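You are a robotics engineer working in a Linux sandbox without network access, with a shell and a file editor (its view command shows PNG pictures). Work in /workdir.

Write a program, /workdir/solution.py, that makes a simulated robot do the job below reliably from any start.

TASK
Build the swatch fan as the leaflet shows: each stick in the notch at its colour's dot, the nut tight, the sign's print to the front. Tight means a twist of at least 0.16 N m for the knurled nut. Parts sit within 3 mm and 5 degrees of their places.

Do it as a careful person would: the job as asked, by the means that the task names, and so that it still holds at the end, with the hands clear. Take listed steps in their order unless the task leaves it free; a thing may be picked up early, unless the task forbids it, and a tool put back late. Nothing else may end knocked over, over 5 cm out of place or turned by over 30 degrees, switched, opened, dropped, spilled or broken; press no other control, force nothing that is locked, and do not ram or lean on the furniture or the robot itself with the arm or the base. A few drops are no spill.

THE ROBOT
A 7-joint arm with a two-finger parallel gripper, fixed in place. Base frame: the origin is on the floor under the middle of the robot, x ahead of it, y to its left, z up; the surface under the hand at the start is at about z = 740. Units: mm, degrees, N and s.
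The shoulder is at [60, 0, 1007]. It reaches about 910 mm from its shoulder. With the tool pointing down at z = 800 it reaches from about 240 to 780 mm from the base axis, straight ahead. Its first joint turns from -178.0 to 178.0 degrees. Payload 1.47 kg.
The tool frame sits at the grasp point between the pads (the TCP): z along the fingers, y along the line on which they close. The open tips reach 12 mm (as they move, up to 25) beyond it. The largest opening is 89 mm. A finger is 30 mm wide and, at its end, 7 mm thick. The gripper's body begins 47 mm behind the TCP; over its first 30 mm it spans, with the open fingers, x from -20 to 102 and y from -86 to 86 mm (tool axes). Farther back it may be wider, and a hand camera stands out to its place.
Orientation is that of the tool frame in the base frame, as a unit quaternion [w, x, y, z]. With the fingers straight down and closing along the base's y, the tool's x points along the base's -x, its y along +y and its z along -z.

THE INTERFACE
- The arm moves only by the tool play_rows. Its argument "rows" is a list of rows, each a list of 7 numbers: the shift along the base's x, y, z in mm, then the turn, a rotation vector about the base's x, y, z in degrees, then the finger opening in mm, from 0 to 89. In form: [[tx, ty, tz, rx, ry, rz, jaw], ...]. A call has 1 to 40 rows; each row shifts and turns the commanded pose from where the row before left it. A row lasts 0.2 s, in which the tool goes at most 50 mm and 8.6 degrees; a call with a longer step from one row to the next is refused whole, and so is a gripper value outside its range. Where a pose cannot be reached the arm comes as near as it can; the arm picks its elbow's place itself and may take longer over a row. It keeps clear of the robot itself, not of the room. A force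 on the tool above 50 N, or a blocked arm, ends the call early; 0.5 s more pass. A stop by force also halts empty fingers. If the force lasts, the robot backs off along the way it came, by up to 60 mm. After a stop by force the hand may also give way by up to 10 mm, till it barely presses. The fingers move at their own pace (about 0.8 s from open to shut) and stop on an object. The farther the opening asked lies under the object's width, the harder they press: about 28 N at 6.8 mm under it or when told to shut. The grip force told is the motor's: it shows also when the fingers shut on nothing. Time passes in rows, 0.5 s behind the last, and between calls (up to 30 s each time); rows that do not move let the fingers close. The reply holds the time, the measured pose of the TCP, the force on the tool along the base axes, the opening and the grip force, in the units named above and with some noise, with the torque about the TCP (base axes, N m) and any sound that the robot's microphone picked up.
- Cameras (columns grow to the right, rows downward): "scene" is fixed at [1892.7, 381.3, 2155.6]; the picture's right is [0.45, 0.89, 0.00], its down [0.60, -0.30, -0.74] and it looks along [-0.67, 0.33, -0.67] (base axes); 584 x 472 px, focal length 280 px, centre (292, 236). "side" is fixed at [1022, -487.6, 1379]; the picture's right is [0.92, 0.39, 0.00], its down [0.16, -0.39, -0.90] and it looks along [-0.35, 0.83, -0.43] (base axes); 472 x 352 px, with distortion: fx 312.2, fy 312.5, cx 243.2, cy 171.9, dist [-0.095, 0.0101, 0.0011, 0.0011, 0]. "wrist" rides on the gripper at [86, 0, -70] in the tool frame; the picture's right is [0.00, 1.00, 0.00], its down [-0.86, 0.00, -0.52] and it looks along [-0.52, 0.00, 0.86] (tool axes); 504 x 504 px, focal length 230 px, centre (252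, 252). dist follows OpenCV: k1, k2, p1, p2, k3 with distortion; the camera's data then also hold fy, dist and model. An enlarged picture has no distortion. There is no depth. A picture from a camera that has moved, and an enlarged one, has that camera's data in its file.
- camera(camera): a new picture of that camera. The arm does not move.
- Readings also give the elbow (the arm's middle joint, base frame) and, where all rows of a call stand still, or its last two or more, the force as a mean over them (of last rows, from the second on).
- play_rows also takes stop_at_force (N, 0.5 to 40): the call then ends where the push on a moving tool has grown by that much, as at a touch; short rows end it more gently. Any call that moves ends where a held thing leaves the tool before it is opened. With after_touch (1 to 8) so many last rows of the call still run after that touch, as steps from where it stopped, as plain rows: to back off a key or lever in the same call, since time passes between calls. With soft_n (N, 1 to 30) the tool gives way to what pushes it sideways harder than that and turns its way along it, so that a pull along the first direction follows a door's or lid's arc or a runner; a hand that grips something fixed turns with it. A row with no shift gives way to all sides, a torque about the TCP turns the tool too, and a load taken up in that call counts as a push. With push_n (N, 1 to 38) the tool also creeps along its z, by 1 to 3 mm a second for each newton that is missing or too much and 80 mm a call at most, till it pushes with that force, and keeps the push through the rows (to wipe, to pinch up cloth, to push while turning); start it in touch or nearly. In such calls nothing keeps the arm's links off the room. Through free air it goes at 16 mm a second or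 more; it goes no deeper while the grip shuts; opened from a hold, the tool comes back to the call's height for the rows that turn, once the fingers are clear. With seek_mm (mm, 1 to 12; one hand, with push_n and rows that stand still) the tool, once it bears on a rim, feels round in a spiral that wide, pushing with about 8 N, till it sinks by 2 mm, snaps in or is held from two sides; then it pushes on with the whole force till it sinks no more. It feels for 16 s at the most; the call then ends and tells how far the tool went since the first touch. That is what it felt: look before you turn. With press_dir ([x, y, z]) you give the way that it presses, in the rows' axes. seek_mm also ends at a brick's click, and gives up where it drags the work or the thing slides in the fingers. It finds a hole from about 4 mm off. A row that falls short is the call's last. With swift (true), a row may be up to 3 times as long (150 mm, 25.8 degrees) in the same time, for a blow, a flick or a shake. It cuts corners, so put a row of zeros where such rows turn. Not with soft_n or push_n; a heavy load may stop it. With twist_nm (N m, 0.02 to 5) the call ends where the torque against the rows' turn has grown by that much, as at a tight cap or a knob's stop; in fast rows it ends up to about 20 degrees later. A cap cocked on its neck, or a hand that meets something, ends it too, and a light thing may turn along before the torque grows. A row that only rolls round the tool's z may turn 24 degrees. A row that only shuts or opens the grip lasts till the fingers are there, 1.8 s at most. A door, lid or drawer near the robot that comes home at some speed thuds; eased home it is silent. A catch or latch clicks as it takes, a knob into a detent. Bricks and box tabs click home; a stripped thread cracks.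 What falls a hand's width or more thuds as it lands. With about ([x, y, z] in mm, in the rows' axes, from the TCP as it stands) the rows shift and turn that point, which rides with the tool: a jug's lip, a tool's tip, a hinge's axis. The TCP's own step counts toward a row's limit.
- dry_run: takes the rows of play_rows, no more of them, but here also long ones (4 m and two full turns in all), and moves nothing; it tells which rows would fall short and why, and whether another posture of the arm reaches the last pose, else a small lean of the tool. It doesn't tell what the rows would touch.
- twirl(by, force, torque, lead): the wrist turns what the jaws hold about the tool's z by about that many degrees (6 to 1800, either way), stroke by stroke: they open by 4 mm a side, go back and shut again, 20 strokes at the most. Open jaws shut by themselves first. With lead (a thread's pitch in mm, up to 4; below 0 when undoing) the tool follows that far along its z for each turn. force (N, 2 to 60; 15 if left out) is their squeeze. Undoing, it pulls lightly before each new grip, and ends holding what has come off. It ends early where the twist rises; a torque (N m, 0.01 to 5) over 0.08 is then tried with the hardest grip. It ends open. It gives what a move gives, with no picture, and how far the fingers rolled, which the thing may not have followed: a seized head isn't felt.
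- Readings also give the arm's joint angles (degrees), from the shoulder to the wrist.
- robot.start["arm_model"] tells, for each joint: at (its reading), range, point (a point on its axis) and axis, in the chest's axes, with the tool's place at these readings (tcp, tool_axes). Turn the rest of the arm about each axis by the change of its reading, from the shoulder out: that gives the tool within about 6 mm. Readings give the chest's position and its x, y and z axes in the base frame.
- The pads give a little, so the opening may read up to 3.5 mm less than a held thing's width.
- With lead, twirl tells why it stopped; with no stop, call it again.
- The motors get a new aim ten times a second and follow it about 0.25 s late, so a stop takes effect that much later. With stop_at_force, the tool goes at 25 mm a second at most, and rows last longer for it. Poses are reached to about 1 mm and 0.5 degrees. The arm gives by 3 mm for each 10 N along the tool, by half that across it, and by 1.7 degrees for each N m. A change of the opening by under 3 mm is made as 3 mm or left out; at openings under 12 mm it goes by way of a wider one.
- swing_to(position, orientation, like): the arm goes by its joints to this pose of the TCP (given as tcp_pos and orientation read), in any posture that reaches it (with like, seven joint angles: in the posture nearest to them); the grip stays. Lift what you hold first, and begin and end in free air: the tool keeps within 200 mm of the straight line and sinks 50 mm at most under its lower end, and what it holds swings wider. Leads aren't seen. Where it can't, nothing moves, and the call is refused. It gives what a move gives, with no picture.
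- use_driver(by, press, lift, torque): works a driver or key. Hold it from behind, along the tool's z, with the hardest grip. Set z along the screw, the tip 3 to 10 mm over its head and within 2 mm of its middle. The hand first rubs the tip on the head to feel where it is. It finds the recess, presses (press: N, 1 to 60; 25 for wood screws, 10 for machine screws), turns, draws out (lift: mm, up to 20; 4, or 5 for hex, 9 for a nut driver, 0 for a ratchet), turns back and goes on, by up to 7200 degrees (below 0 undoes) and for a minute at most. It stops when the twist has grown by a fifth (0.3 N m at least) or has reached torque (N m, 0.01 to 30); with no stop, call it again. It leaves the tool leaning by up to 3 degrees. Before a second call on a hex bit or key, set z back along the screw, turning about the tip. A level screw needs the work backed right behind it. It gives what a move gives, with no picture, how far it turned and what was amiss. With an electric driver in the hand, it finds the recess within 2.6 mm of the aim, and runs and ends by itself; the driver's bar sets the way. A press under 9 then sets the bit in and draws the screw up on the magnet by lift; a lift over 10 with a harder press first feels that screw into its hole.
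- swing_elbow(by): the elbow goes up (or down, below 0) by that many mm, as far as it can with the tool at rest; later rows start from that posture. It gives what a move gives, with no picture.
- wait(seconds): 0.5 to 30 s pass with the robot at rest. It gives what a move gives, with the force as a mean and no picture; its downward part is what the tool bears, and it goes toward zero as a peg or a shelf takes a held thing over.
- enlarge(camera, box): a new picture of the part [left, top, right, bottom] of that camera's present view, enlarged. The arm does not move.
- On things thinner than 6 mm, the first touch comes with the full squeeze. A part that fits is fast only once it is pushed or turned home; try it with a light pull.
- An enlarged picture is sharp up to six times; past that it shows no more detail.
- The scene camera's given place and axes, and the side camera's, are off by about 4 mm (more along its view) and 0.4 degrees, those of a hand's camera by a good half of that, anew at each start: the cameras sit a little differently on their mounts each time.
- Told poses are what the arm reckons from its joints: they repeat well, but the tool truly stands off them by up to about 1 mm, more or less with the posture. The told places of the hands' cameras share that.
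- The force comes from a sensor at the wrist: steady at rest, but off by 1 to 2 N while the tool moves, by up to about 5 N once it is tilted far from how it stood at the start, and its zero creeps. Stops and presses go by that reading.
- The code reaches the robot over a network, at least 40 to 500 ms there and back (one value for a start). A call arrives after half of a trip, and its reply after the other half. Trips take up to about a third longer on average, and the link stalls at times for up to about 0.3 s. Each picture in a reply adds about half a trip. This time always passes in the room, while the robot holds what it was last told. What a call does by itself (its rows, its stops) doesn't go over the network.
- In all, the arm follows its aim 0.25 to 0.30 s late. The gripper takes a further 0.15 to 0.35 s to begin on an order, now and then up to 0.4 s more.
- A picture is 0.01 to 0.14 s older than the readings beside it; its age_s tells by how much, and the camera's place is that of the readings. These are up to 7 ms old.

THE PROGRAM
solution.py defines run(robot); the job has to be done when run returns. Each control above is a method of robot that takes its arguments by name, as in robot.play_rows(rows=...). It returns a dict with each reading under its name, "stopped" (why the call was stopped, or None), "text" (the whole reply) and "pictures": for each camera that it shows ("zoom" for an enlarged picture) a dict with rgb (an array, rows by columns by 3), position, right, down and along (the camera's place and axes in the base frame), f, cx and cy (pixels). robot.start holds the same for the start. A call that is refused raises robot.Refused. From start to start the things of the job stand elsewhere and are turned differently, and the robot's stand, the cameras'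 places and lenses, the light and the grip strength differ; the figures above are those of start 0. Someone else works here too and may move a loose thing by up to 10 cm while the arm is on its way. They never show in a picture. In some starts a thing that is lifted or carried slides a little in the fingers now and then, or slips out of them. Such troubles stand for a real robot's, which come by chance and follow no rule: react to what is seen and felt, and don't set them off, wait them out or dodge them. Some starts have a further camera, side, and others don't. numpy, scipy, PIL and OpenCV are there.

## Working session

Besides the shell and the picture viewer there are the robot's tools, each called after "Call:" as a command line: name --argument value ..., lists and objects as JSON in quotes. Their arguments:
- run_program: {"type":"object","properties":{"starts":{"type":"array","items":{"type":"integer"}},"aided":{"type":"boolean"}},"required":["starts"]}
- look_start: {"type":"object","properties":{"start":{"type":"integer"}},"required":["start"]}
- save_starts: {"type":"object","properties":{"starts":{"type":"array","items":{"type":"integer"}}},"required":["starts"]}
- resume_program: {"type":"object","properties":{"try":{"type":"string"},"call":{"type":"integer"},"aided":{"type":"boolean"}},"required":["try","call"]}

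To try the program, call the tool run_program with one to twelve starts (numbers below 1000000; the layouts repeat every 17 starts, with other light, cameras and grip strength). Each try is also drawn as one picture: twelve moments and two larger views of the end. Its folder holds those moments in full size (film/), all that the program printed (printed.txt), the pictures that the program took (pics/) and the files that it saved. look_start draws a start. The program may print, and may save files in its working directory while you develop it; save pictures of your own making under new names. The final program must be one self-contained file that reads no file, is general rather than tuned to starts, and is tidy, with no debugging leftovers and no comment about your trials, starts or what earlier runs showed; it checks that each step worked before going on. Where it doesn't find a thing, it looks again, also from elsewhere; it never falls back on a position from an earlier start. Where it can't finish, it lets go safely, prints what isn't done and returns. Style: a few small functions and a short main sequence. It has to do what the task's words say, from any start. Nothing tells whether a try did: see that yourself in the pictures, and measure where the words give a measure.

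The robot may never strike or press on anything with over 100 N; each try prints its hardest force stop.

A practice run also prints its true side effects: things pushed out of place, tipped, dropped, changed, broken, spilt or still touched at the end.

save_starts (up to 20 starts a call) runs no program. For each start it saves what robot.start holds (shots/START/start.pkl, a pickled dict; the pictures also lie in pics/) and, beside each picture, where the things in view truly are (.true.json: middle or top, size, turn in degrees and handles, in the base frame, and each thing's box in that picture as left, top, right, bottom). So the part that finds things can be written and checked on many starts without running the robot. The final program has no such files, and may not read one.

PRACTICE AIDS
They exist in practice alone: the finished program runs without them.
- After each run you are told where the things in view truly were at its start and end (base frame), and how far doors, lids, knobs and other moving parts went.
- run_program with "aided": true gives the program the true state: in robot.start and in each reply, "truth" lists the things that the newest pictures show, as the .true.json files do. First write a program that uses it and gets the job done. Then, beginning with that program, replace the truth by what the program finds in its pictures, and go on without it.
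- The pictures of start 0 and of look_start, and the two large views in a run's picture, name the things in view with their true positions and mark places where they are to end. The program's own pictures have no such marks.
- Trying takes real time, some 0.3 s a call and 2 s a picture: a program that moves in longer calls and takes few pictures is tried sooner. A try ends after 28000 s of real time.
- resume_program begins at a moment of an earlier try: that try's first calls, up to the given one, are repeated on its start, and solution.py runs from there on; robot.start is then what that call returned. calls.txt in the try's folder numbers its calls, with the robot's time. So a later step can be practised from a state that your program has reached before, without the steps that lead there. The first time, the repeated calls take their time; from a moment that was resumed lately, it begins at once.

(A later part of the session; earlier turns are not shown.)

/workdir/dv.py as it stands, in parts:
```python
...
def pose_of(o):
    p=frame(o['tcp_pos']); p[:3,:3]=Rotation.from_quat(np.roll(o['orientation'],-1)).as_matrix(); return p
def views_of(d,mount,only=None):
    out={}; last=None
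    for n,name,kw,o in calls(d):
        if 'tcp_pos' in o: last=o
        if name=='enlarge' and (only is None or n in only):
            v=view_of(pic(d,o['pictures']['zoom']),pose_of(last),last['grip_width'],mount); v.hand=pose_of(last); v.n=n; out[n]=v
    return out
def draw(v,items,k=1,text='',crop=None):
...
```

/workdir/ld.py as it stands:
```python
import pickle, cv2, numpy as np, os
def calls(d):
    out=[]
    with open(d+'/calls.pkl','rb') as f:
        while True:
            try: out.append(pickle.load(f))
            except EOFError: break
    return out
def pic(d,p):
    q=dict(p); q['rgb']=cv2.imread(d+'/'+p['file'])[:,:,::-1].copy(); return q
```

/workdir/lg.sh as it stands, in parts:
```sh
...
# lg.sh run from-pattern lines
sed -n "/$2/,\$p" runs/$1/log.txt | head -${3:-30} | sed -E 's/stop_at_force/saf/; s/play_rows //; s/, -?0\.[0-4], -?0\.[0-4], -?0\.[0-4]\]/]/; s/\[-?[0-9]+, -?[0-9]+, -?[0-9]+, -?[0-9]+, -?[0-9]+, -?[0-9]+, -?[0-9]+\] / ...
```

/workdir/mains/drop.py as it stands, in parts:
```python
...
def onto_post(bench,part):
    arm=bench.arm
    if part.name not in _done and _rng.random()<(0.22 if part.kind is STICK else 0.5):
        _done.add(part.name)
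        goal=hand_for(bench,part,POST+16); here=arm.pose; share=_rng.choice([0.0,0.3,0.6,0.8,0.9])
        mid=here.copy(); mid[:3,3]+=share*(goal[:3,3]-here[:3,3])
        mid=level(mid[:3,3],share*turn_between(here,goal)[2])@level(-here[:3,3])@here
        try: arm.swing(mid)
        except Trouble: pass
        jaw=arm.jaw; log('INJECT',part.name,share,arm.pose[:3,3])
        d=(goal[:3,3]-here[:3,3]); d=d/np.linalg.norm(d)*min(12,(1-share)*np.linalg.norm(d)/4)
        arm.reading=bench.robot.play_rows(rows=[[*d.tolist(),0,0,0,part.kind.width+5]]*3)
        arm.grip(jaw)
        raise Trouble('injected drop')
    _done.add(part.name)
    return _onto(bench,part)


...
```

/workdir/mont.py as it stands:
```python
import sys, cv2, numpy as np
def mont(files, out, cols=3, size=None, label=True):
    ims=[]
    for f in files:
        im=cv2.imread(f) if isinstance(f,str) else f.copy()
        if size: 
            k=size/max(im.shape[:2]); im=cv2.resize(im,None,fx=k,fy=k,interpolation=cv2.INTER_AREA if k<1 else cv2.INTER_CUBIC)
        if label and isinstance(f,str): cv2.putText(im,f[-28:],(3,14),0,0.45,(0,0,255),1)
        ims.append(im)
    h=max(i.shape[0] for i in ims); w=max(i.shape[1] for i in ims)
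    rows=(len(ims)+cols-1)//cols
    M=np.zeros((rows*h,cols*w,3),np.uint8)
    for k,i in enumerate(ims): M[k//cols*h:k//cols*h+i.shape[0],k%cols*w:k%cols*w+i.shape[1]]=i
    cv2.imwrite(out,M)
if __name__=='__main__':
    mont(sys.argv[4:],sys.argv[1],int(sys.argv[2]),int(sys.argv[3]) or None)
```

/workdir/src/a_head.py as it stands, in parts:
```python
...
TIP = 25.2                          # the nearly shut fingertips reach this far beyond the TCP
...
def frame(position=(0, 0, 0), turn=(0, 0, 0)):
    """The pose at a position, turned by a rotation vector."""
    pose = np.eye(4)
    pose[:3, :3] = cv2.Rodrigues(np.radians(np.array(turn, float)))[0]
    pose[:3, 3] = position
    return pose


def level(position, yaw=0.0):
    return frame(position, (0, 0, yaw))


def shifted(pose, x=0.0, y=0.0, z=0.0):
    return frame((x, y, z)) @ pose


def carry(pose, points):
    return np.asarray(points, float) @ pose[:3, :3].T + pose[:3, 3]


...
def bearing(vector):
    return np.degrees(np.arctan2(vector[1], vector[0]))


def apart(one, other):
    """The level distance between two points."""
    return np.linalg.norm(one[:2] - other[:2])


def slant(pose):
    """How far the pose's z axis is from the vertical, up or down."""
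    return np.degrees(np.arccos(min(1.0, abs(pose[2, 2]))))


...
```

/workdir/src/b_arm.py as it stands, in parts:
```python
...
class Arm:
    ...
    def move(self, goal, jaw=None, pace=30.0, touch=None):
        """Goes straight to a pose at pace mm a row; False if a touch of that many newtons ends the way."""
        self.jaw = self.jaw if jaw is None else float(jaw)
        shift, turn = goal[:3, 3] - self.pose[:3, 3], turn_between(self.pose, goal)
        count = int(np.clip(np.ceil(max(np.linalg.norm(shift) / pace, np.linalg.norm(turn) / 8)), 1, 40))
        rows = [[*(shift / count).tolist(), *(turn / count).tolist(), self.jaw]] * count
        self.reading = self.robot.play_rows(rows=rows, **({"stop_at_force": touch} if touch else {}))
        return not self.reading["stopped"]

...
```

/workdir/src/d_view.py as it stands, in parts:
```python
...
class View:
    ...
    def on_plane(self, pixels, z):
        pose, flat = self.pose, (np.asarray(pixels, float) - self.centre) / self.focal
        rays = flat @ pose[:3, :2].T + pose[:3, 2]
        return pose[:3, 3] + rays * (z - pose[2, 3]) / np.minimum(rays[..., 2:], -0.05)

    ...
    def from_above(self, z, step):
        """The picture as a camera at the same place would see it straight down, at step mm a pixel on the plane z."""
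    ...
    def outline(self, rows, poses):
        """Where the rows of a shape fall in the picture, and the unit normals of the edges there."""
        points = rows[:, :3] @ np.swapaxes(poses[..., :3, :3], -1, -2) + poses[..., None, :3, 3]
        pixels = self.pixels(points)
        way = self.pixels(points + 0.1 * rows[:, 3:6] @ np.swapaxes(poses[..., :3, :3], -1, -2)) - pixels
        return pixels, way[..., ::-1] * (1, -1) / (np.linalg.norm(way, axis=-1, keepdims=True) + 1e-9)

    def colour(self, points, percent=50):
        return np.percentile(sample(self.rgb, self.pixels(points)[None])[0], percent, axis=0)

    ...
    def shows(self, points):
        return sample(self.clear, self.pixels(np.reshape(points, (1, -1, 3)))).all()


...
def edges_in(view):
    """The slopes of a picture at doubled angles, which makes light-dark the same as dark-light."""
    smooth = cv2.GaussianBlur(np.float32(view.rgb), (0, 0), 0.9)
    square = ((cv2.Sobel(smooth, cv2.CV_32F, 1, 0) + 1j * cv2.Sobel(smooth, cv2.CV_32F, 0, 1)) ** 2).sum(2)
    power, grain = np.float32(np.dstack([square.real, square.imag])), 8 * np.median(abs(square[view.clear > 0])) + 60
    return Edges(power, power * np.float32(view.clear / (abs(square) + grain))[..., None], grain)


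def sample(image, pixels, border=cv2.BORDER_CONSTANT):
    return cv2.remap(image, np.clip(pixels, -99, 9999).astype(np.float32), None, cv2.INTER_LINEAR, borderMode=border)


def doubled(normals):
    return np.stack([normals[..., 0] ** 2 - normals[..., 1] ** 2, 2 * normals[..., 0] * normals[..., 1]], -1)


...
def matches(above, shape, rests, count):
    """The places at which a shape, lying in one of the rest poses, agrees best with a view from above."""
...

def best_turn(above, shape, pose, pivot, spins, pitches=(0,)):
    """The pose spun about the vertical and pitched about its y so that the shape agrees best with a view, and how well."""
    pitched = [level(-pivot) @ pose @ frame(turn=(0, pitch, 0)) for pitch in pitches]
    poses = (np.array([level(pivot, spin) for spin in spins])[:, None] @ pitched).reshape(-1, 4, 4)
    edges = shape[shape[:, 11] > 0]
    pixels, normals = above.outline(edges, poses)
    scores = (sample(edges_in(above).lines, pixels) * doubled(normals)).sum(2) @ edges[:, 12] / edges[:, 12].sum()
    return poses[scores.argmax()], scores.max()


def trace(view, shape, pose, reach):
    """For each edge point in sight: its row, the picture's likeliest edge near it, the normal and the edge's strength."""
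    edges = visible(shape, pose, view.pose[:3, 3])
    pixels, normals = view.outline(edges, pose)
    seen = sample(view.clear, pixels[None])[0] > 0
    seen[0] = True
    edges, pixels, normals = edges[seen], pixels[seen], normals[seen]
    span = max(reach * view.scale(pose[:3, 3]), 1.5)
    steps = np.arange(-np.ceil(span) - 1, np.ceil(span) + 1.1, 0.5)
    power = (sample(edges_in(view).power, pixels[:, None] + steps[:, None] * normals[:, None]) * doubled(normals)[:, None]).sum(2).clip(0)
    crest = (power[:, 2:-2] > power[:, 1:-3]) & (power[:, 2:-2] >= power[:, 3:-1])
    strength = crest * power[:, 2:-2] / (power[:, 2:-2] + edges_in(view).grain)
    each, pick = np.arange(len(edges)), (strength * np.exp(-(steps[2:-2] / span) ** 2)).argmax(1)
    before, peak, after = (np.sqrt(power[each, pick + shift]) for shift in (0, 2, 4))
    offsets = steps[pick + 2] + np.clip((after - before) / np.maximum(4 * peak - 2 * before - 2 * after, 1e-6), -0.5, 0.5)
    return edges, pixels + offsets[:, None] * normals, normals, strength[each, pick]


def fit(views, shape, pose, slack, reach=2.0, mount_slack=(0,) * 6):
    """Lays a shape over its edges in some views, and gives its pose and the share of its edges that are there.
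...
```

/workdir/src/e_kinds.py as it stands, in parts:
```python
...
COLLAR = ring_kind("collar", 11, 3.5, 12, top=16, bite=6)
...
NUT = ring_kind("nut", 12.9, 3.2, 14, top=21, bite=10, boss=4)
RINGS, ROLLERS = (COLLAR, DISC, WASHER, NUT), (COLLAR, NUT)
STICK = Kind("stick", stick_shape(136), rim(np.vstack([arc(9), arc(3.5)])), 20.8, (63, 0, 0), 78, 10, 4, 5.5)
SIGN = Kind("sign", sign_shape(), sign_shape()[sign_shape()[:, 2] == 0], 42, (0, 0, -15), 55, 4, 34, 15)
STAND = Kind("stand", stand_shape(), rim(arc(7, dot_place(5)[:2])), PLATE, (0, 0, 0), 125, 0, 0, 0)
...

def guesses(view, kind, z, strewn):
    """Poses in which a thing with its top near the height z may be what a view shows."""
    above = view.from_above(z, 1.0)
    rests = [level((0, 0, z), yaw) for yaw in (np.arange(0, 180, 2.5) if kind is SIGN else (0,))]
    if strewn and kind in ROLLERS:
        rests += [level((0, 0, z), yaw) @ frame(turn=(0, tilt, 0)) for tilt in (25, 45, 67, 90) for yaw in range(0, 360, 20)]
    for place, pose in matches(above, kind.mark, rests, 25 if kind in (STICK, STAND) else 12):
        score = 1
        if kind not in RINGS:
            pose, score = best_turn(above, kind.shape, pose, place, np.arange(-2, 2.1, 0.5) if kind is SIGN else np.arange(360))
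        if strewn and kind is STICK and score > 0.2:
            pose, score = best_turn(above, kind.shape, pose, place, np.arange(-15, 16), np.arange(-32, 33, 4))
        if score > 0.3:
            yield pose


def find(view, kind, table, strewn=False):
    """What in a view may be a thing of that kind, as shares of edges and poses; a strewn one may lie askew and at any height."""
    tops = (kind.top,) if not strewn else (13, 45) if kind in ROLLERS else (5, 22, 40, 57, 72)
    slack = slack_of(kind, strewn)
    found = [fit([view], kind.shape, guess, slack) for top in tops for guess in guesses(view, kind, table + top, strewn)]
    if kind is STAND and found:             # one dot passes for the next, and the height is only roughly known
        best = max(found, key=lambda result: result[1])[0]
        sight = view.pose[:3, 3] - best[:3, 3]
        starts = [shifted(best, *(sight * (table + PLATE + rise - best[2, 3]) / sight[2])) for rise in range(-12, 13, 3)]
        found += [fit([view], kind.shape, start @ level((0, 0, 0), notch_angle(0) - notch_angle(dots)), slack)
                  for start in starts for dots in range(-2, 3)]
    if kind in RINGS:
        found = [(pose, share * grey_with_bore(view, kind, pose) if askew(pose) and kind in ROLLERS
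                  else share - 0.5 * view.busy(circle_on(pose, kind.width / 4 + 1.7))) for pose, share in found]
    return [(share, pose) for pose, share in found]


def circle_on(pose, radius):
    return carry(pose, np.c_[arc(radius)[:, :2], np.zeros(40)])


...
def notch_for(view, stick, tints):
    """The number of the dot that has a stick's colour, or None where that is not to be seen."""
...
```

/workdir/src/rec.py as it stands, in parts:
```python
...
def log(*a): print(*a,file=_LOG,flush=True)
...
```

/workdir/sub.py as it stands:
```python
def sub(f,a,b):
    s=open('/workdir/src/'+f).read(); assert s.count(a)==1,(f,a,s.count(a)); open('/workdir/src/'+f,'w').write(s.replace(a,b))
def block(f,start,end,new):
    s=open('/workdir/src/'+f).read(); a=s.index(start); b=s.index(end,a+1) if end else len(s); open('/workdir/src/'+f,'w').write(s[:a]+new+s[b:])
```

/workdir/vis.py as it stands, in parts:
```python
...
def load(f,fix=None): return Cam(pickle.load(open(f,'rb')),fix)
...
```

View /workdir/v/a.png

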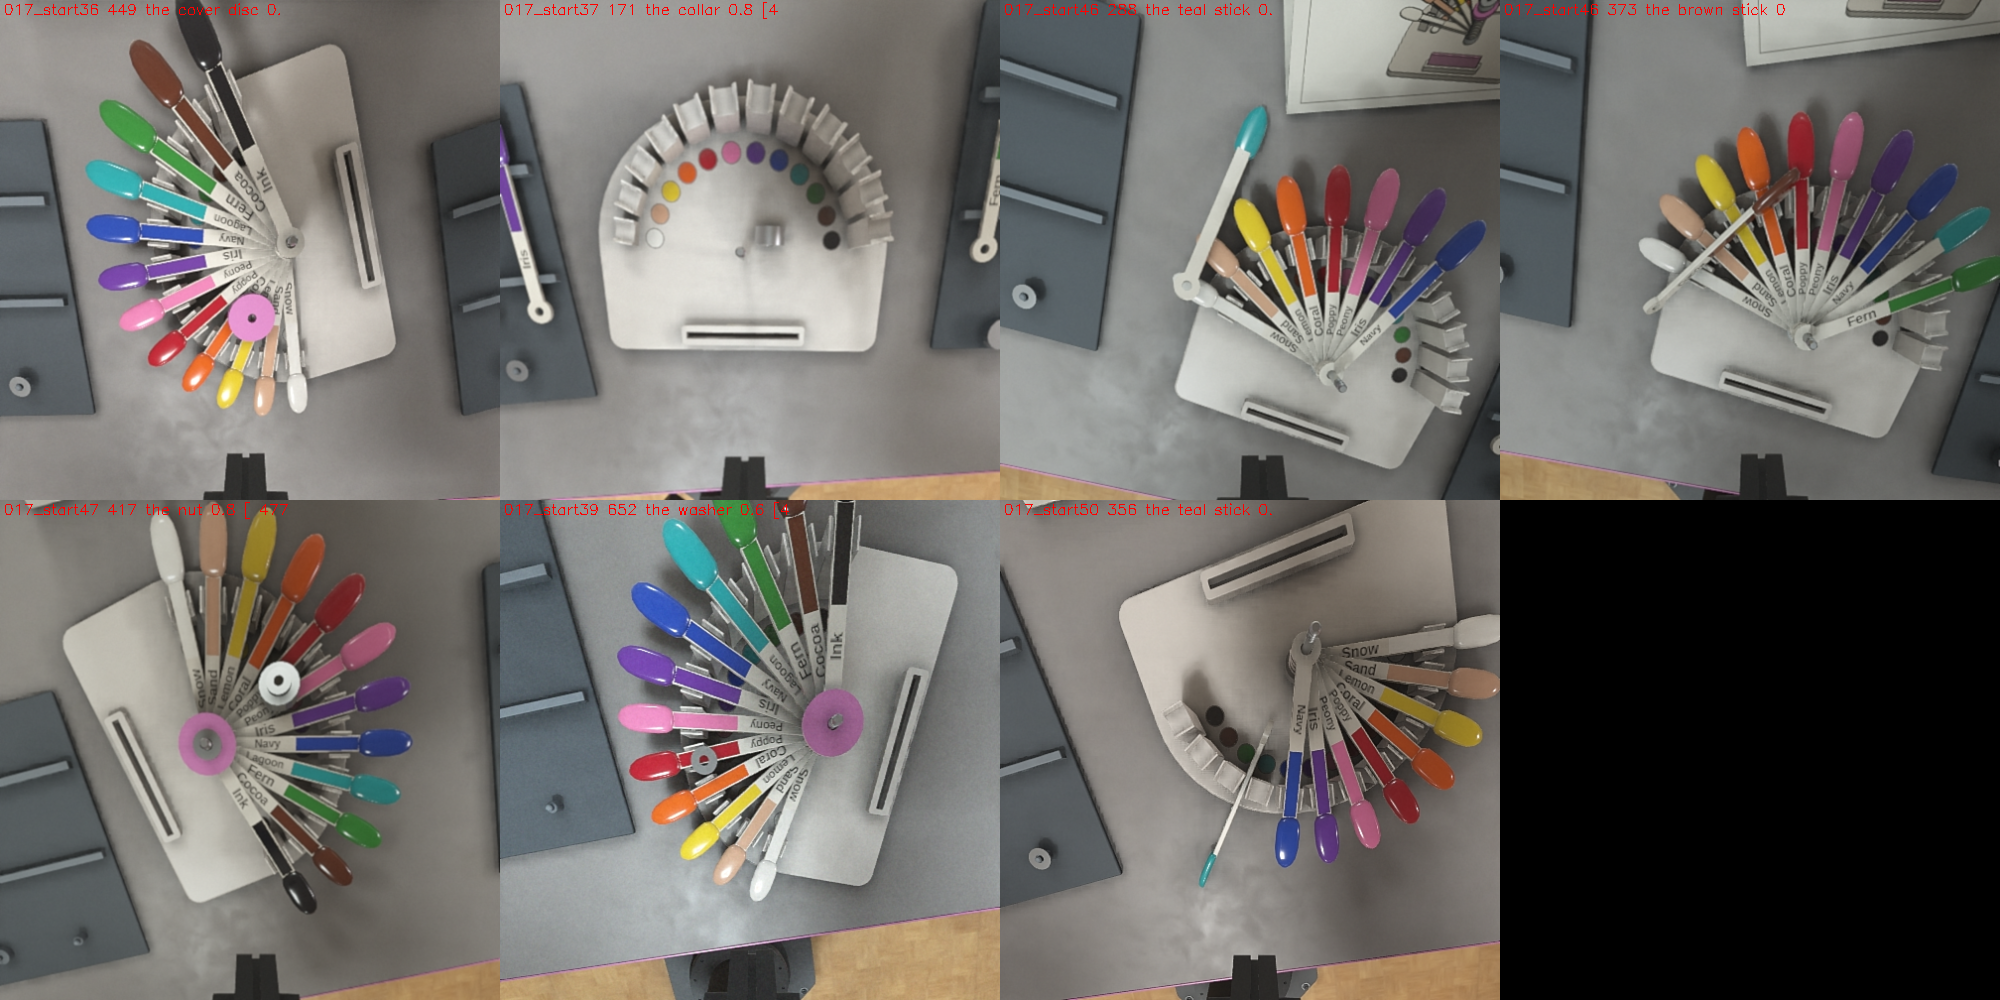

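```bash
cd /workdir && sed -n '600,660p' runs/017_start36/log.txt | grep -v enlarge | sed -E 's/stop_at_force/saf/; s/play_rows //; s/\[-?[0-9]+, -?[0-9]+, -?[0-9]+, -?[0-9]+, -?[0-9]+, -?[0-9]+, -?[0-9]+\] //; s/the force on the tool changed by as much.*/touch/; s/.rows.: //; s/s\/[0-9]+ /s /' | cut -c1-170 | head -24; echo; grep -nE "TROUBLE|^sight|^guess" runs/017_start37/log.txt | cut -c1-170 | awk '/TROUBLE/{print p2; print p1; print} {p2=p1; p1=$0}' | tail -15; echo;  grep -nE "TROUBLE|^sight|^guess" runs/017_start39/log.txt | cut -c1-170 | sed -n '1,22p'
```

```text
guess 0.82 [454.83 339.91 776.02] 0 True
#450 850.6s swing_to {} [454.7, 340.1, 874.8] F [0.5, 0.1, 0.2] w 0.0 22.8 
#451 852.2s {(2, [0.0, 0.0, 0.0, 0.0, 0.0, 0.0], 48.0)} [454.7, 340.0, 874.9] F [0.6, 0.1, 0.2] w 47.7 0.0 
#453 855.1s swing_to {} [455.3, 339.7, 874.1] F [0.4, 0.1, 0.2] w 47.7 0.1 
sight cover disc None [454.83 339.91 773.52] [(0.95, array([455.35, 340.69, 785.8 ]), 0.2, 13), (0.95, array([455.35, 340.69, 785.8 ]), 0.2, 13)]
#455 857.6s swing_to {} [455.1, 341.0, 874.7] F [0.4, 0.2, 0.1] w 47.7 0.1 
#456 860.4s {(11, [0.2, 0.3, -50.1, 0.0, 0.0, 0.2], 48.0), 'saf': 5} [456.0, 341.5, 824.7] F [0.4, 0.1, 0.3] w 47.7 0.1 
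#457 863.7s {(13, [-0.7, -0.2, -20.1, 0.0, 0.0, -0.4], 48.0), 'saf': 3} [454.8, 341.4, 809.2] F [0.4, 0.2, 0.9] w 47.7 0.0 stopped in row 13: touch
#458 865.1s {(3, [0.5, -0.1, -4.6, 0.0, 0.0, 0.1], 48.0), 'saf': 3} [454.8, 341.4, 809.2] F [0.9, 0.4, 1.4] w 47.7 0.1 stopped in row 3: touch
TROUBLE the cover disc something is in the fingers' way
#459 866.3s {(3, [0.0, 0.0, 86.0, 0.0, 0.0, 0.0], 48.0)} [453.9, 341.1, 894.8] F [0.7, 0.3, 0.0] w 47.7 0.1 
#460 867.2s {(1, [0.0, 0.0, 20.2, 0.0, 0.0, 0.0], 48.0)} [454.1, 341.3, 915.2] F [0.3, 0.2, 0.2] w 47.7 0.1 
#461 869.1s {(2, [0.0, 0.0, 0.0, 0.0, 0.0, 0.0], 0.0)} [454.3, 341.4, 915.5] F [0.3, 0.2, 0.3] w 0.0 22.9 
#462 872.4s swing_to {} [394.9, 289.1, 990.1] F [0.5, 0.2, 0.3] w 0.0 22.8 
guess 0.64 [455.55 341.24 778.64] 0 True
#464 876.0s swing_to {} [425.3, 315.8, 932.4] F [0.5, 0.2, 0.5] w 0.0 22.5 
#465 877.6s swing_to {} [440.1, 328.5, 904.0] F [0.5, 0.2, 0.3] w 0.0 22.9 
#466 879.3s swing_to {} [455.1, 341.5, 875.3] F [0.4, 0.2, 0.5] w 0.0 22.5 
#467 881.1s {(2, [0.0, 0.0, 0.0, 0.0, 0.0, 0.0], 48.0)} [455.5, 341.2, 874.9] F [0.3, 0.1, 0.3] w 48.3 0.1 
#469 882.6s swing_to {} [455.1, 341.1, 874.9] F [0.7, -0.1, 0.5] w 48.3 0.0 
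#470 883.9s swing_to {} [455.6, 341.1, 875.5] F [0.3, 0.2, 0.3] w 48.3 0.1 
#471 885.5s swing_to {} [455.6, 341.6, 874.6] F [0.5, 0.1, 0.0] w 48.3 0.0 
sight cover disc None [455.56 341.24 776.14] [(0.86, array([455.21, 340.98, 785.74]), 0.2, 13), (0.86, array([455.2 , 340.98, 785.74]), 0.2, 13)]
#473 887.6s swing_to {} [455.5, 341.7, 874.9] F [0.4, 0.1, 0.4] w 48.3 0.1 

302:guess 0.5 [443.29 305.88 752.39] 77 True
311:sight collar None [448.36 308.8  751.08] [(0.79, array([436.69, 307.45, 763.86]), 38.9, 90), (0.79, array([436.69, 307.45, 763.86]), 40.6, 90)]
316:TROUBLE the collar something is in the fingers' way
360:guess 0.64 [508.54 130.97 783.21] 30 True
366:sight collar None [510.06 128.43 777.99] [(0.41, array([512.43, 121.93, 767.59]), 140.0, 28), (0.34, array([522.32, 124.51, 781.94]), 60.3, 30)]
403:TROUBLE the collar it is not to be found within reach
434:guess 0.87 [432.83 320.88 753.45] 90 True
440:sight collar None [437.47 324.68 753.47] [(0.9, array([446.51, 314.57, 763.66]), -140.9, 89), (0.9, array([446.51, 314.57, 763.67]), -140.9, 89)]
447:TROUBLE the collar something is in the fingers' way
456:guess 0.87 [432.83 320.88 753.45] 90 True
462:sight collar None [437.47 324.68 753.47] [(0.91, array([446.54, 314.56, 763.28]), -140.8, 89), (0.9, array([446.54, 314.56, 763.28]), -140.8, 89)]
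467:TROUBLE the collar something is in the fingers' way
473:guess 0.87 [432.83 320.88 753.45] 90 True
479:sight collar None [437.47 324.68 753.47] [(0.89, array([446.41, 314.5 , 763.42]), -140.8, 89), (0.89, array([446.41, 314.5 , 763.42]), -140.8, 89)]
487:TROUBLE the collar something is in the fingers' way

47:guess 0.87 [184.66 553.09 751.39] 0 True
58:sight collar None [184.68 553.05 745.39] [(0.81, array([184.75, 553.17, 752.17]), 0.0, 0), (0.81, array([184.75, 553.17, 752.17]), 0.0, 0)]
70:TROUBLE the collar injected drop
76:guess 0.64 [437.07 281.95 752.47] 22 True
82:sight collar None [436.18 279.85 746.92] []
87:guess 0.58 [640.98 154.98 784.38] 90 True
94:sight collar None [644.45 150.09 784.37] [(0.42, array([654.16, 141.21, 760.95]), 0.0, 1), (0.37, array([654.23, 141.43, 760.59]), -0.5, 15)]
99:guess 0.56 [474.66 348.64 786.29] 69 True
110:sight collar None [479.03 352.15 784.16] [(0.28, array([509.86, 349.34, 749.61]), -140.0, 42), (0.26, array([510.21, 349.57, 748.78]), -140.6, 36)]
115:guess 0.55 [671.28 122.98 784.79] 13 True
121:sight collar None [670.12 123.63 778.94] [(0.43, array([654.27, 141.34, 761.45]), -0.0, 0), (0.41, array([654.5 , 141.42, 761.18]), -0.5, 15)]
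126:guess 0.55 [659.52  51.68 751.88] 44 True
132:sight collar None [662.03  48.34 747.57] [(0.28, array([655.43,  54.02, 751.53]), -0.0, 1), (0.28, array([648.6 ,  54.96, 751.5 ]), 0.0, 6)]
137:guess 0.54 [405.93 433.92 784.49] 86 True
144:sight collar None [411.46 431.63 784.87] [(0.4, array([424.6 , 427.95, 760.99]), 0.1, 5), (0.37, array([434.04, 424.54, 742.23]), -2.3, 26)]
149:guess 0.62 [371.74 417.72 783.74] 34 True
155:sight collar None [375.07 417.38 778.76] [(0.5, array([427.77, 427.79, 758.75]), -0.5, 33), (0.31, array([425.19, 428.02, 760.51]), -0.0, 1)]
160:guess 0.5 [-110.74  218.88  754.31] 43 True
164:TROUBLE the collar the arm did not get there
203:guess 0.8 [568.34 313.93 753.29] 89 True
215:sight collar None [573.45 317.07 753.17] [(0.84, array([559.11, 315.39, 764.28]), 66.1, 90), (0.84, array([559.11, 315.38, 764.29]), 35.0, 90)]
241:guess 1.3 [484.75 217.28 762.8 ] 0 True
```

```bash
cd /workdir && cat > t30.py <<'E'
from dv import *
import glob,re
def state(d,n):
    ks=sorted(int(re.search(r'ck(\d+)',f).group(1)) for f in glob.glob(f'runs/{d}/ck*.pkl')); k=max(k for k in ks if k<n)
    return pickle.load(open(f'runs/{d}/ck{k}.pkl','rb'))
if __name__=='__main__':
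  ims=[]
  for d,n,kind in (('017_start37',171,COLLAR),('017_start47',417,NUT)):
    st=state(d,n); v=views_of('runs/'+d,st['mount'],(n,))[n]
    for strewn in (False,True):
        t=time.time(); f=sorted(find(v,kind,st['table'],strewn),key=lambda x:-x[0])
        print(d,strewn,round(time.time()-t,1),[(round(float(s),2),p[:3,3].round().tolist(),round(slant(p))) for s,p in f[:4]], st['stand'][:3,3])
        ims.append(draw(v,[(kind.shape,p) for s,p in f[:4]],1))
  mont(ims,'v/a.png',4)
E
python t30.py
```

```text
017_start37 False 0.2 [(0.21, [276.0, 417.0, 754.0], 0), (0.14, [371.0, 393.0, 751.0], 0), (0.12, [490.0, 369.0, 772.0], 0), (0.1, [544.0, 181.0, 754.0], 0)] [418.13 317.36 753.6 ]
017_start37 True 3.1 [(0.46, [533.0, 191.0, 784.0], 55), (0.46, [219.0, 407.0, 752.0], 21), (0.46, [290.0, 406.0, 785.0], 22), (0.42, [290.0, 406.0, 784.0], 74)] [418.13 317.36 753.6 ]
017_start47 False 0.1 [(0.15, [603.0, -92.0, 754.0], 0), (0.14, [533.0, -131.0, 776.0], 0), (0.13, [429.0, -148.0, 754.0], 0), (0.09, [527.0, -172.0, 764.0], 0)] [504.55 -74.62 754.2 ]
017_start47 True 3.2 [(0.61, [534.0, -129.0, 785.0], 24), (0.59, [434.0, -129.0, 785.0], 78), (0.55, [539.0, -132.0, 754.0], 31), (0.49, [529.0, -135.0, 753.0], 62)] [504.55 -74.62 754.2 ]
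```

```bash
cd /workdir && cat > hands.py <<'E'
import sys
from dv import *
d,a,b=sys.argv[1],int(sys.argv[2]),int(sys.argv[3])
for n,name,kw,o in calls('runs/'+d):
    if a<=n<=b and 'tcp_pos' in o and (len(sys.argv)>4 or o.get('stopped')):
        p=pose_of(o); print(n,name,'tips',carry(p,(0,0,TIP)),'yaw',round(bearing(p[:3,1])-90),'lean',round(slant(p)),'w',o['grip_width'],'F',o['force'],o['torque'],str(o.get('stopped'))[:20])
E
python hands.py 017_start37 180 500; python - <<'E'
import cv2,numpy as np,re
from mont import mont
L=open('/workdir/runs/017_start37/log.txt').read().split('\n')
def before(line,k): 
    return [int(re.match(r'#(\d+)',l).group(1)) for l in L[:line] if ' enlarge ' in l][-k:]
ns=before(311,2)+before(440,2)
ims=[cv2.resize(cv2.imread(f'/workdir/runs/017_start37/p{n:04d}_zoom.png'),(330,330)) for n in ns]
im=cv2.imread('/workdir/runs/017_start47/p0417_zoom.png'); s=im.shape[0]/500
ims.append(cv2.resize(im[int(140*s):int(220*s),int(240*s):int(320*s)],(330,330),interpolation=cv2.INTER_CUBIC))
mont(ims,'/workdir/v/a.png',5); print(ns)
E
```

```text
274 play_rows tips [441.49 311.01 833.1 ] yaw -142 lean 0 w 33.9 F [-0.8, -0.4, 1.5] [-0.03, 0.02, 0.01] stopped in row 5: th
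275 play_rows tips [441.64 311.23 833.2 ] yaw -142 lean 0 w 33.9 F [-0.9, 0.0, 0.3] [-0.03, -0.08, 0.0] stopped in row 3: th
276 play_rows tips [441.64 311.23 833.2 ] yaw -142 lean 0 w 33.9 F [-0.5, -0.4, 0.4] [0.04, -0.02, 0.01] stopped in row 3: th
397 play_rows tips [441.72 310.72 833.7 ] yaw 38 lean 0 w 33.9 F [-0.6, -0.1, 1.0] [0.0, 0.0, 0.02] stopped in row 5: th
398 play_rows tips [441.82 310.82 833.7 ] yaw 38 lean 0 w 33.9 F [-0.3, 0.1, 0.0] [0.0, -0.03, 0.0] stopped in row 2: th
399 play_rows tips [441.72 311.02 833.7 ] yaw 38 lean 0 w 33.9 F [-1.2, -0.6, 2.3] [0.03, 0.01, 0.02] stopped in row 3: th
414 play_rows tips [441.64 311.2  833.3 ] yaw -142 lean 0 w 33.9 F [-0.7, 0.1, 0.0] [-0.01, -0.04, 0.01] stopped in row 6: th
415 play_rows tips [441.74 311.33 833.4 ] yaw -142 lean 0 w 33.9 F [-0.5, 0.1, -0.1] [0.0, -0.06, 0.01] stopped in row 3: th
416 play_rows tips [442.09 311.71 833.4 ] yaw -142 lean 0 w 33.9 F [0.1, -0.1, 0.3] [0.04, 0.02, 0.01] stopped in row 3: th
431 play_rows tips [444.   312.97 792.24] yaw 38 lean 12 w 33.9 F [-0.2, 0.0, -0.3] [0.01, -0.01, 0.01] stopped in row 14: t
432 play_rows tips [444.42 312.45 783.46] yaw 38 lean 12 w 33.9 F [0.7, 0.2, -0.9] [0.08, -0.08, -0.02] stopped in row 8: th
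433 play_rows tips [444.35 312.42 783.05] yaw 38 lean 12 w 33.9 F [0.1, 0.0, -0.2] [0.05, -0.06, 0.0] stopped in row 3: th
[269, 272, 391, 393]
```

View /workdir/v/a.png

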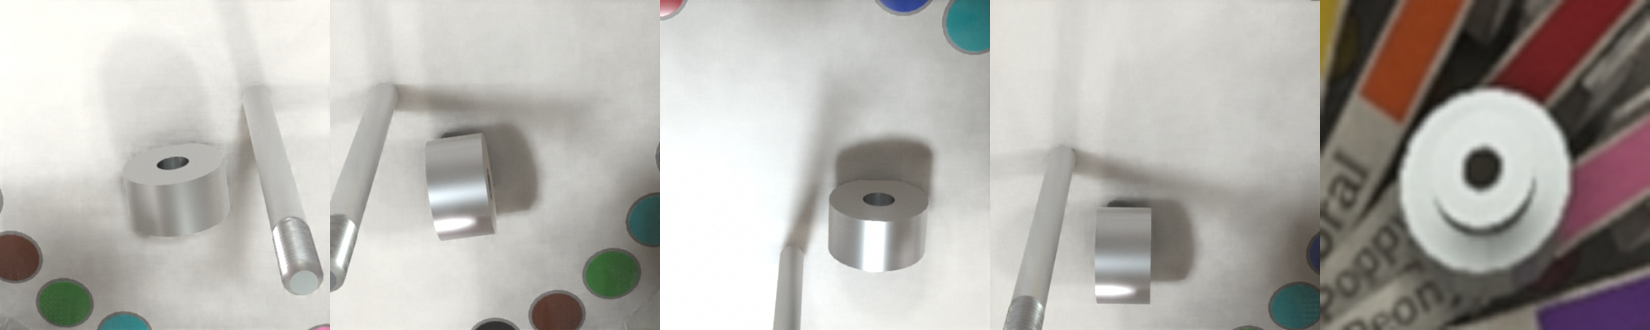

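```bash
cd /workdir && rm -rf src_old3 && cp -r src src_old3 && python - <<'E'
from sub import *
block('d_view.py','def best_turn','def trace','''def best_turn(above, shape, pose, pivot, spins, pitches=(0,)):
    """The pose spun about its z and pitched about its y so that the shape agrees best with a view, and how well."""
    axes = shifted(pose, *(pivot - pose[:3, 3]))
    turns = np.array([frame(turn=(0, 0, spin)) for spin in spins])[:, None] @ [frame(turn=(0, pitch, 0)) for pitch in pitches]
    poses, edges = axes @ turns.reshape(-1, 4, 4) @ np.linalg.inv(axes) @ pose, shape[shape[:, 11] > 0]
    pixels, normals = above.outline(edges, poses)
    scores = (sample(edges_in(above).lines, pixels) * doubled(normals)).sum(2) @ edges[:, 12] / edges[:, 12].sum()
    return poses[scores.argmax()], scores.max()


''')
block('e_kinds.py','def guesses','def find','''def guesses(view, kind, z, strewn):
    """Poses in which a thing with its top near the height z may be what a view shows."""
    above = view.from_above(z, 1.0)
    flat = [level((0, 0, z), yaw) for yaw in (np.arange(0, 180, 2.5) if kind is SIGN else (0,))]
    tipped = [level((0, 0, z), yaw) @ frame(turn=(0, tilt, 0)) for tilt in (25, 45, 67, 90) for yaw in range(0, 360, 20)]
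    for rests in (flat, tipped) if strewn and kind in (STICK, *ROLLERS) else (flat,):
        for place, pose in matches(above, kind.mark, rests, 25 if kind in (STICK, STAND) else 12):
            score = 1
            if kind not in RINGS:
                pose, score = best_turn(above, kind.shape, pose, place, np.arange(-2, 2.1, 0.5) if kind is SIGN else np.arange(360))
            if strewn and kind is STICK and score > 0.2:
                pose, score = best_turn(above, kind.shape, pose, place, np.arange(-15, 16), np.arange(-32, 33, 4))
            if score > 0.3:
                yield pose


''')
E
cat > t31.py <<'E'
from t30 import *
import sys
ims=[]
for d,n0,notch,mid in (('017_start46',373,10,(336,475,782)),('017_start50',356,8,(434,294,758))):
    st=state(d,n0); ns=[n for n,name,kw,o in calls('runs/'+d) if name=='enlarge' and n>=n0][:60]
    k=0
    for n,v in views_of('runs/'+d,st['mount'],ns).items():
        if not v.shows(circle_on(frame(mid),60)) : continue
        k+=1
        if k>6: break
        t=time.time(); f=[(s,p) for s,p in find(v,STICK,st['table'],True) if s>0.3]
        near=sorted([(s,p) for s,p in f if apart(v.on_plane(v.pixels(carry(p,(63,0,0))),mid[2]),np.array(mid))<12],key=lambda x:-x[0])
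        print(d,n,round(time.time()-t,1),len(f),'cam',(v.pose[:3,3]-mid).round(),[(round(float(s),2),carry(p,(63,0,-2)).round().tolist(),round(slant(p)),notch_for(v,p,st['tints'])) for s,p in near[:2]])
        ims.append(draw(v,[(STICK.shape,p) for s,p in near[:1]],1,str(n),(np.array(mid,float),95)))
mont(ims,'v/a.png',6)
E
python t31.py
```

```text
017_start46 373 10.8 188 cam [ 16. -23. 288.] [(0.77, [326.0, 491.0, 684.0], 84, 0), (0.75, [328.0, 486.0, 736.0], 84, 0)]
017_start46 383 12.9 212 cam [ -65. -104.  359.] [(0.65, [337.0, 474.0, 793.0], 52, 10), (0.65, [331.0, 487.0, 740.0], 49, 0)]
017_start46 384 13.0 178 cam [ -65. -104.  358.] [(0.75, [335.0, 482.0, 759.0], 78, 10), (0.63, [336.0, 479.0, 765.0], 19, 10)]
017_start46 418 10.8 197 cam [-10.   7. 288.] [(0.9, [334.0, 476.0, 719.0], 89, 0), (0.89, [338.0, 476.0, 735.0], 89, 0)]
017_start46 427 11.0 203 cam [ -5.  -4. 288.] [(0.87, [339.0, 479.0, 734.0], 89, 0), (0.74, [324.0, 482.0, 718.0], 89, 0)]
017_start46 436 10.8 192 cam [  4. -18. 289.] [(0.81, [321.0, 488.0, 682.0], 86, 0), (0.72, [335.0, 484.0, 751.0], 86, 0)]
017_start50 356 11.0 180 cam [ 37.   5. 312.] [(0.65, [438.0, 296.0, 755.0], 70, 3), (0.64, [426.0, 293.0, 731.0], 69, 8)]
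017_start50 367 10.9 184 cam [ 76. -46. 312.] [(0.59, [415.0, 302.0, 705.0], 82, 3), (0.52, [420.0, 298.0, 729.0], 78, 8)]
017_start50 376 10.5 189 cam [ 64. -40. 312.] [(0.62, [426.0, 299.0, 727.0], 81, 3), (0.61, [419.0, 301.0, 709.0], 79, 3)]
017_start50 385 10.9 191 cam [ 89. -53. 312.] [(0.52, [431.0, 293.0, 769.0], 84, 1), (0.51, [424.0, 297.0, 744.0], 81, 8)]
017_start50 438 13.3 200 cam [208. -55. 312.] [(0.36, [440.0, 284.0, 759.0], 19, 0), (0.34, [451.0, 290.0, 765.0], 12, 0)]
017_start50 447 10.9 200 cam [ 90. -39. 313.] [(0.65, [428.0, 299.0, 735.0], 84, 4), (0.63, [417.0, 302.0, 706.0], 81, 3)]
```

View /workdir/v/a.png

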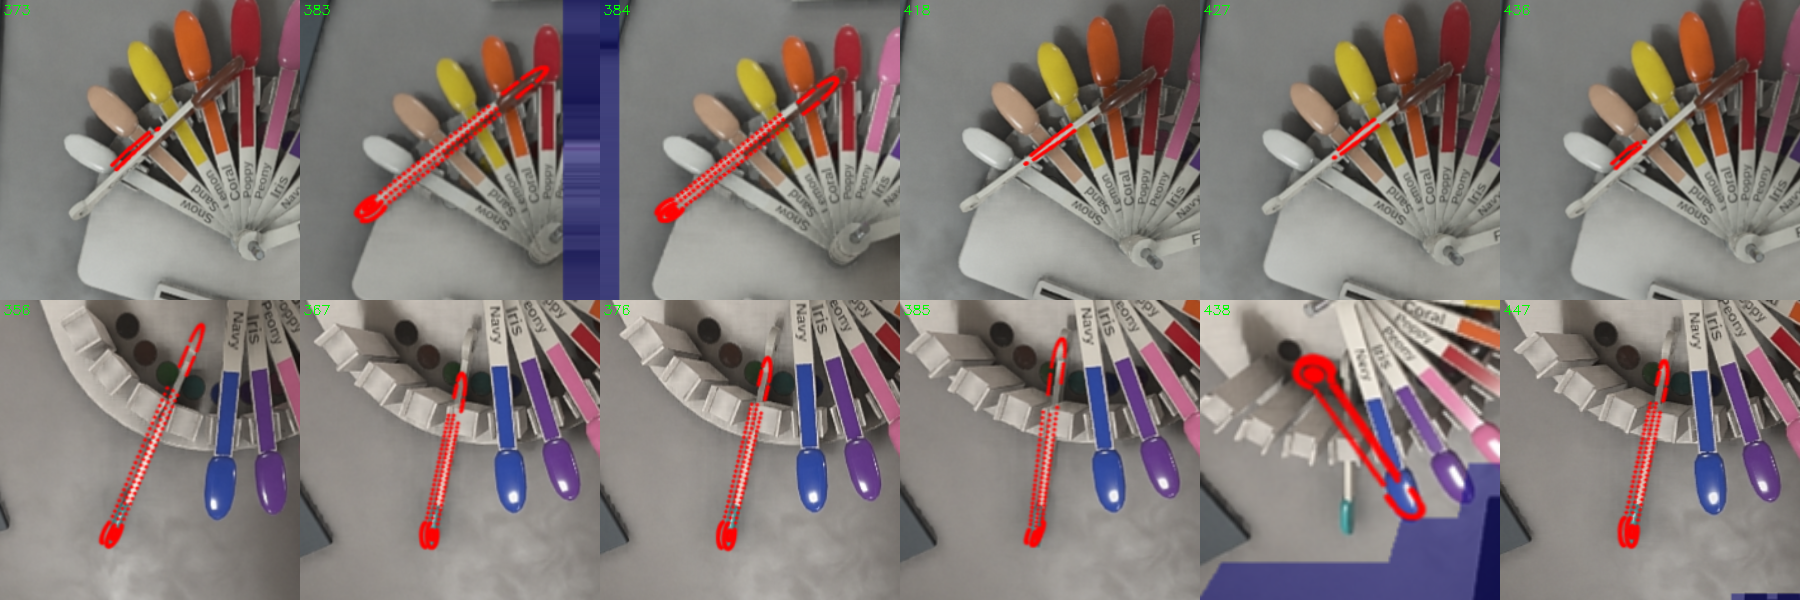

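```bash
cd /workdir && python - <<'E'
from sub import *
block('e_kinds.py','def guesses','def find','''def guesses(view, kind, z, strewn):
    """Poses in which a thing with its top near the height z may be what a view shows."""
    above = view.from_above(z, 1.0)
    rests = [level((0, 0, z), yaw) for yaw in (np.arange(0, 180, 2.5) if kind is SIGN else (0,))]
    if strewn and kind in ROLLERS:
        rests += [level((0, 0, z), yaw) @ frame(turn=(0, tilt, 0)) for tilt in (25, 45, 67, 90) for yaw in range(0, 360, 20)]
    for place, pose in matches(above, kind.mark, rests, 25 if kind in (STICK, STAND) else 12):
        score = 1
        if kind not in RINGS:
            pose, score = best_turn(above, kind.shape, pose, place, np.arange(-2, 2.1, 0.5) if kind is SIGN else np.arange(360))
        if strewn and kind is STICK and score > 0.2:
            pose, score = best_turn(above, kind.shape, pose, place, np.arange(-15, 16), np.arange(-32, 33, 4))
        if score > 0.3:
            yield pose


''')
E
cat > t32.py <<'E'
from t30 import *
import sys,re
def ink(view,points):
    return np.mean(sample(view.rgb, view.pixels(points)[None])[0].sum(1) < 0.6 * view.colour(points, 80).sum())
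res={}
for d in sorted(glob.glob('runs/01[67]*')):
    L=open(d+'/log.txt').read().split('\n'); last=None; todo=[]
    for l in L:
        m=re.match(r'#(\d+) enlarge',l)
        if m: last=int(m.group(1))
        m=re.match(r'sight stick (\d+) \[.*?\] \[\(([\d.]+), array\(\[(.*?)\]\), (\S+), (\d+)\)',l)
        if m and float(m.group(2))>0.55: todo.append((last,int(m.group(1)),level([float(x) for x in m.group(3).split(',')],float(m.group(4))),int(m.group(5))))
    if not todo: continue
    st=state(d[5:],todo[0][0]); vs=views_of(d,st['mount'],[t[0] for t in todo])
    for n,k,p,sl in todo:
        if sl>1: p,_=fit([vs[n]],STICK.shape,p,(4,4,4,10,10,4),4)
        i=ink(vs[n],carry(p,list(product(np.arange(22,59,0.5),np.arange(-3,3.1,0.5),(0,)))))
        res.setdefault(k,[]).append(round(float(i),2))
        if i<0.04: print(d,n,k,i,sl)
for k in sorted(res): print(k,sorted(res[k]))
E
python t32.py
```

```text
runs/016_start34 215 7 0.0395010395010395 0
runs/017_start46 317 8 0.0 1
0 [0.14, 0.17, 0.17, 0.18, 0.19, 0.19, 0.19, 0.19, 0.2, 0.2, 0.2, 0.21, 0.21, 0.23, 0.23, 0.24, 0.24]
1 [0.11, 0.12, 0.12, 0.15, 0.17, 0.18, 0.18, 0.19, 0.19, 0.2, 0.2, 0.21, 0.21]
2 [0.1, 0.15, 0.15, 0.15, 0.17, 0.17, 0.18, 0.19, 0.19, 0.19, 0.2, 0.21, 0.22]
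3 [0.13, 0.14, 0.15, 0.17, 0.17, 0.18, 0.18, 0.19, 0.19, 0.2, 0.21, 0.22]
4 [0.09, 0.1, 0.11, 0.14, 0.14, 0.14, 0.14, 0.15, 0.16, 0.16, 0.17, 0.17, 0.17, 0.19, 0.19]
5 [0.06, 0.1, 0.1, 0.11, 0.11, 0.11, 0.12, 0.14, 0.15, 0.15, 0.16, 0.16]
6 [0.09, 0.1, 0.1, 0.1, 0.11, 0.12, 0.12, 0.12, 0.12, 0.14, 0.15]
7 [0.04, 0.08, 0.09, 0.09, 0.09, 0.1, 0.1, 0.11, 0.11, 0.11, 0.11, 0.12, 0.12, 0.13, 0.14, 0.14, 0.14, 0.14]
8 [0.0, 0.09, 0.1, 0.11, 0.11, 0.15, 0.16, 0.16, 0.17, 0.18, 0.19, 0.19, 0.2, 0.46]
9 [0.14, 0.15, 0.16, 0.16, 0.18, 0.18, 0.18, 0.18, 0.22, 0.22]
10 [0.14, 0.17, 0.17, 0.18, 0.2, 0.2, 0.2, 0.2, 0.21, 0.22, 0.24]
11 [0.09, 0.1, 0.11, 0.12, 0.12, 0.13, 0.14, 0.14, 0.15]
```

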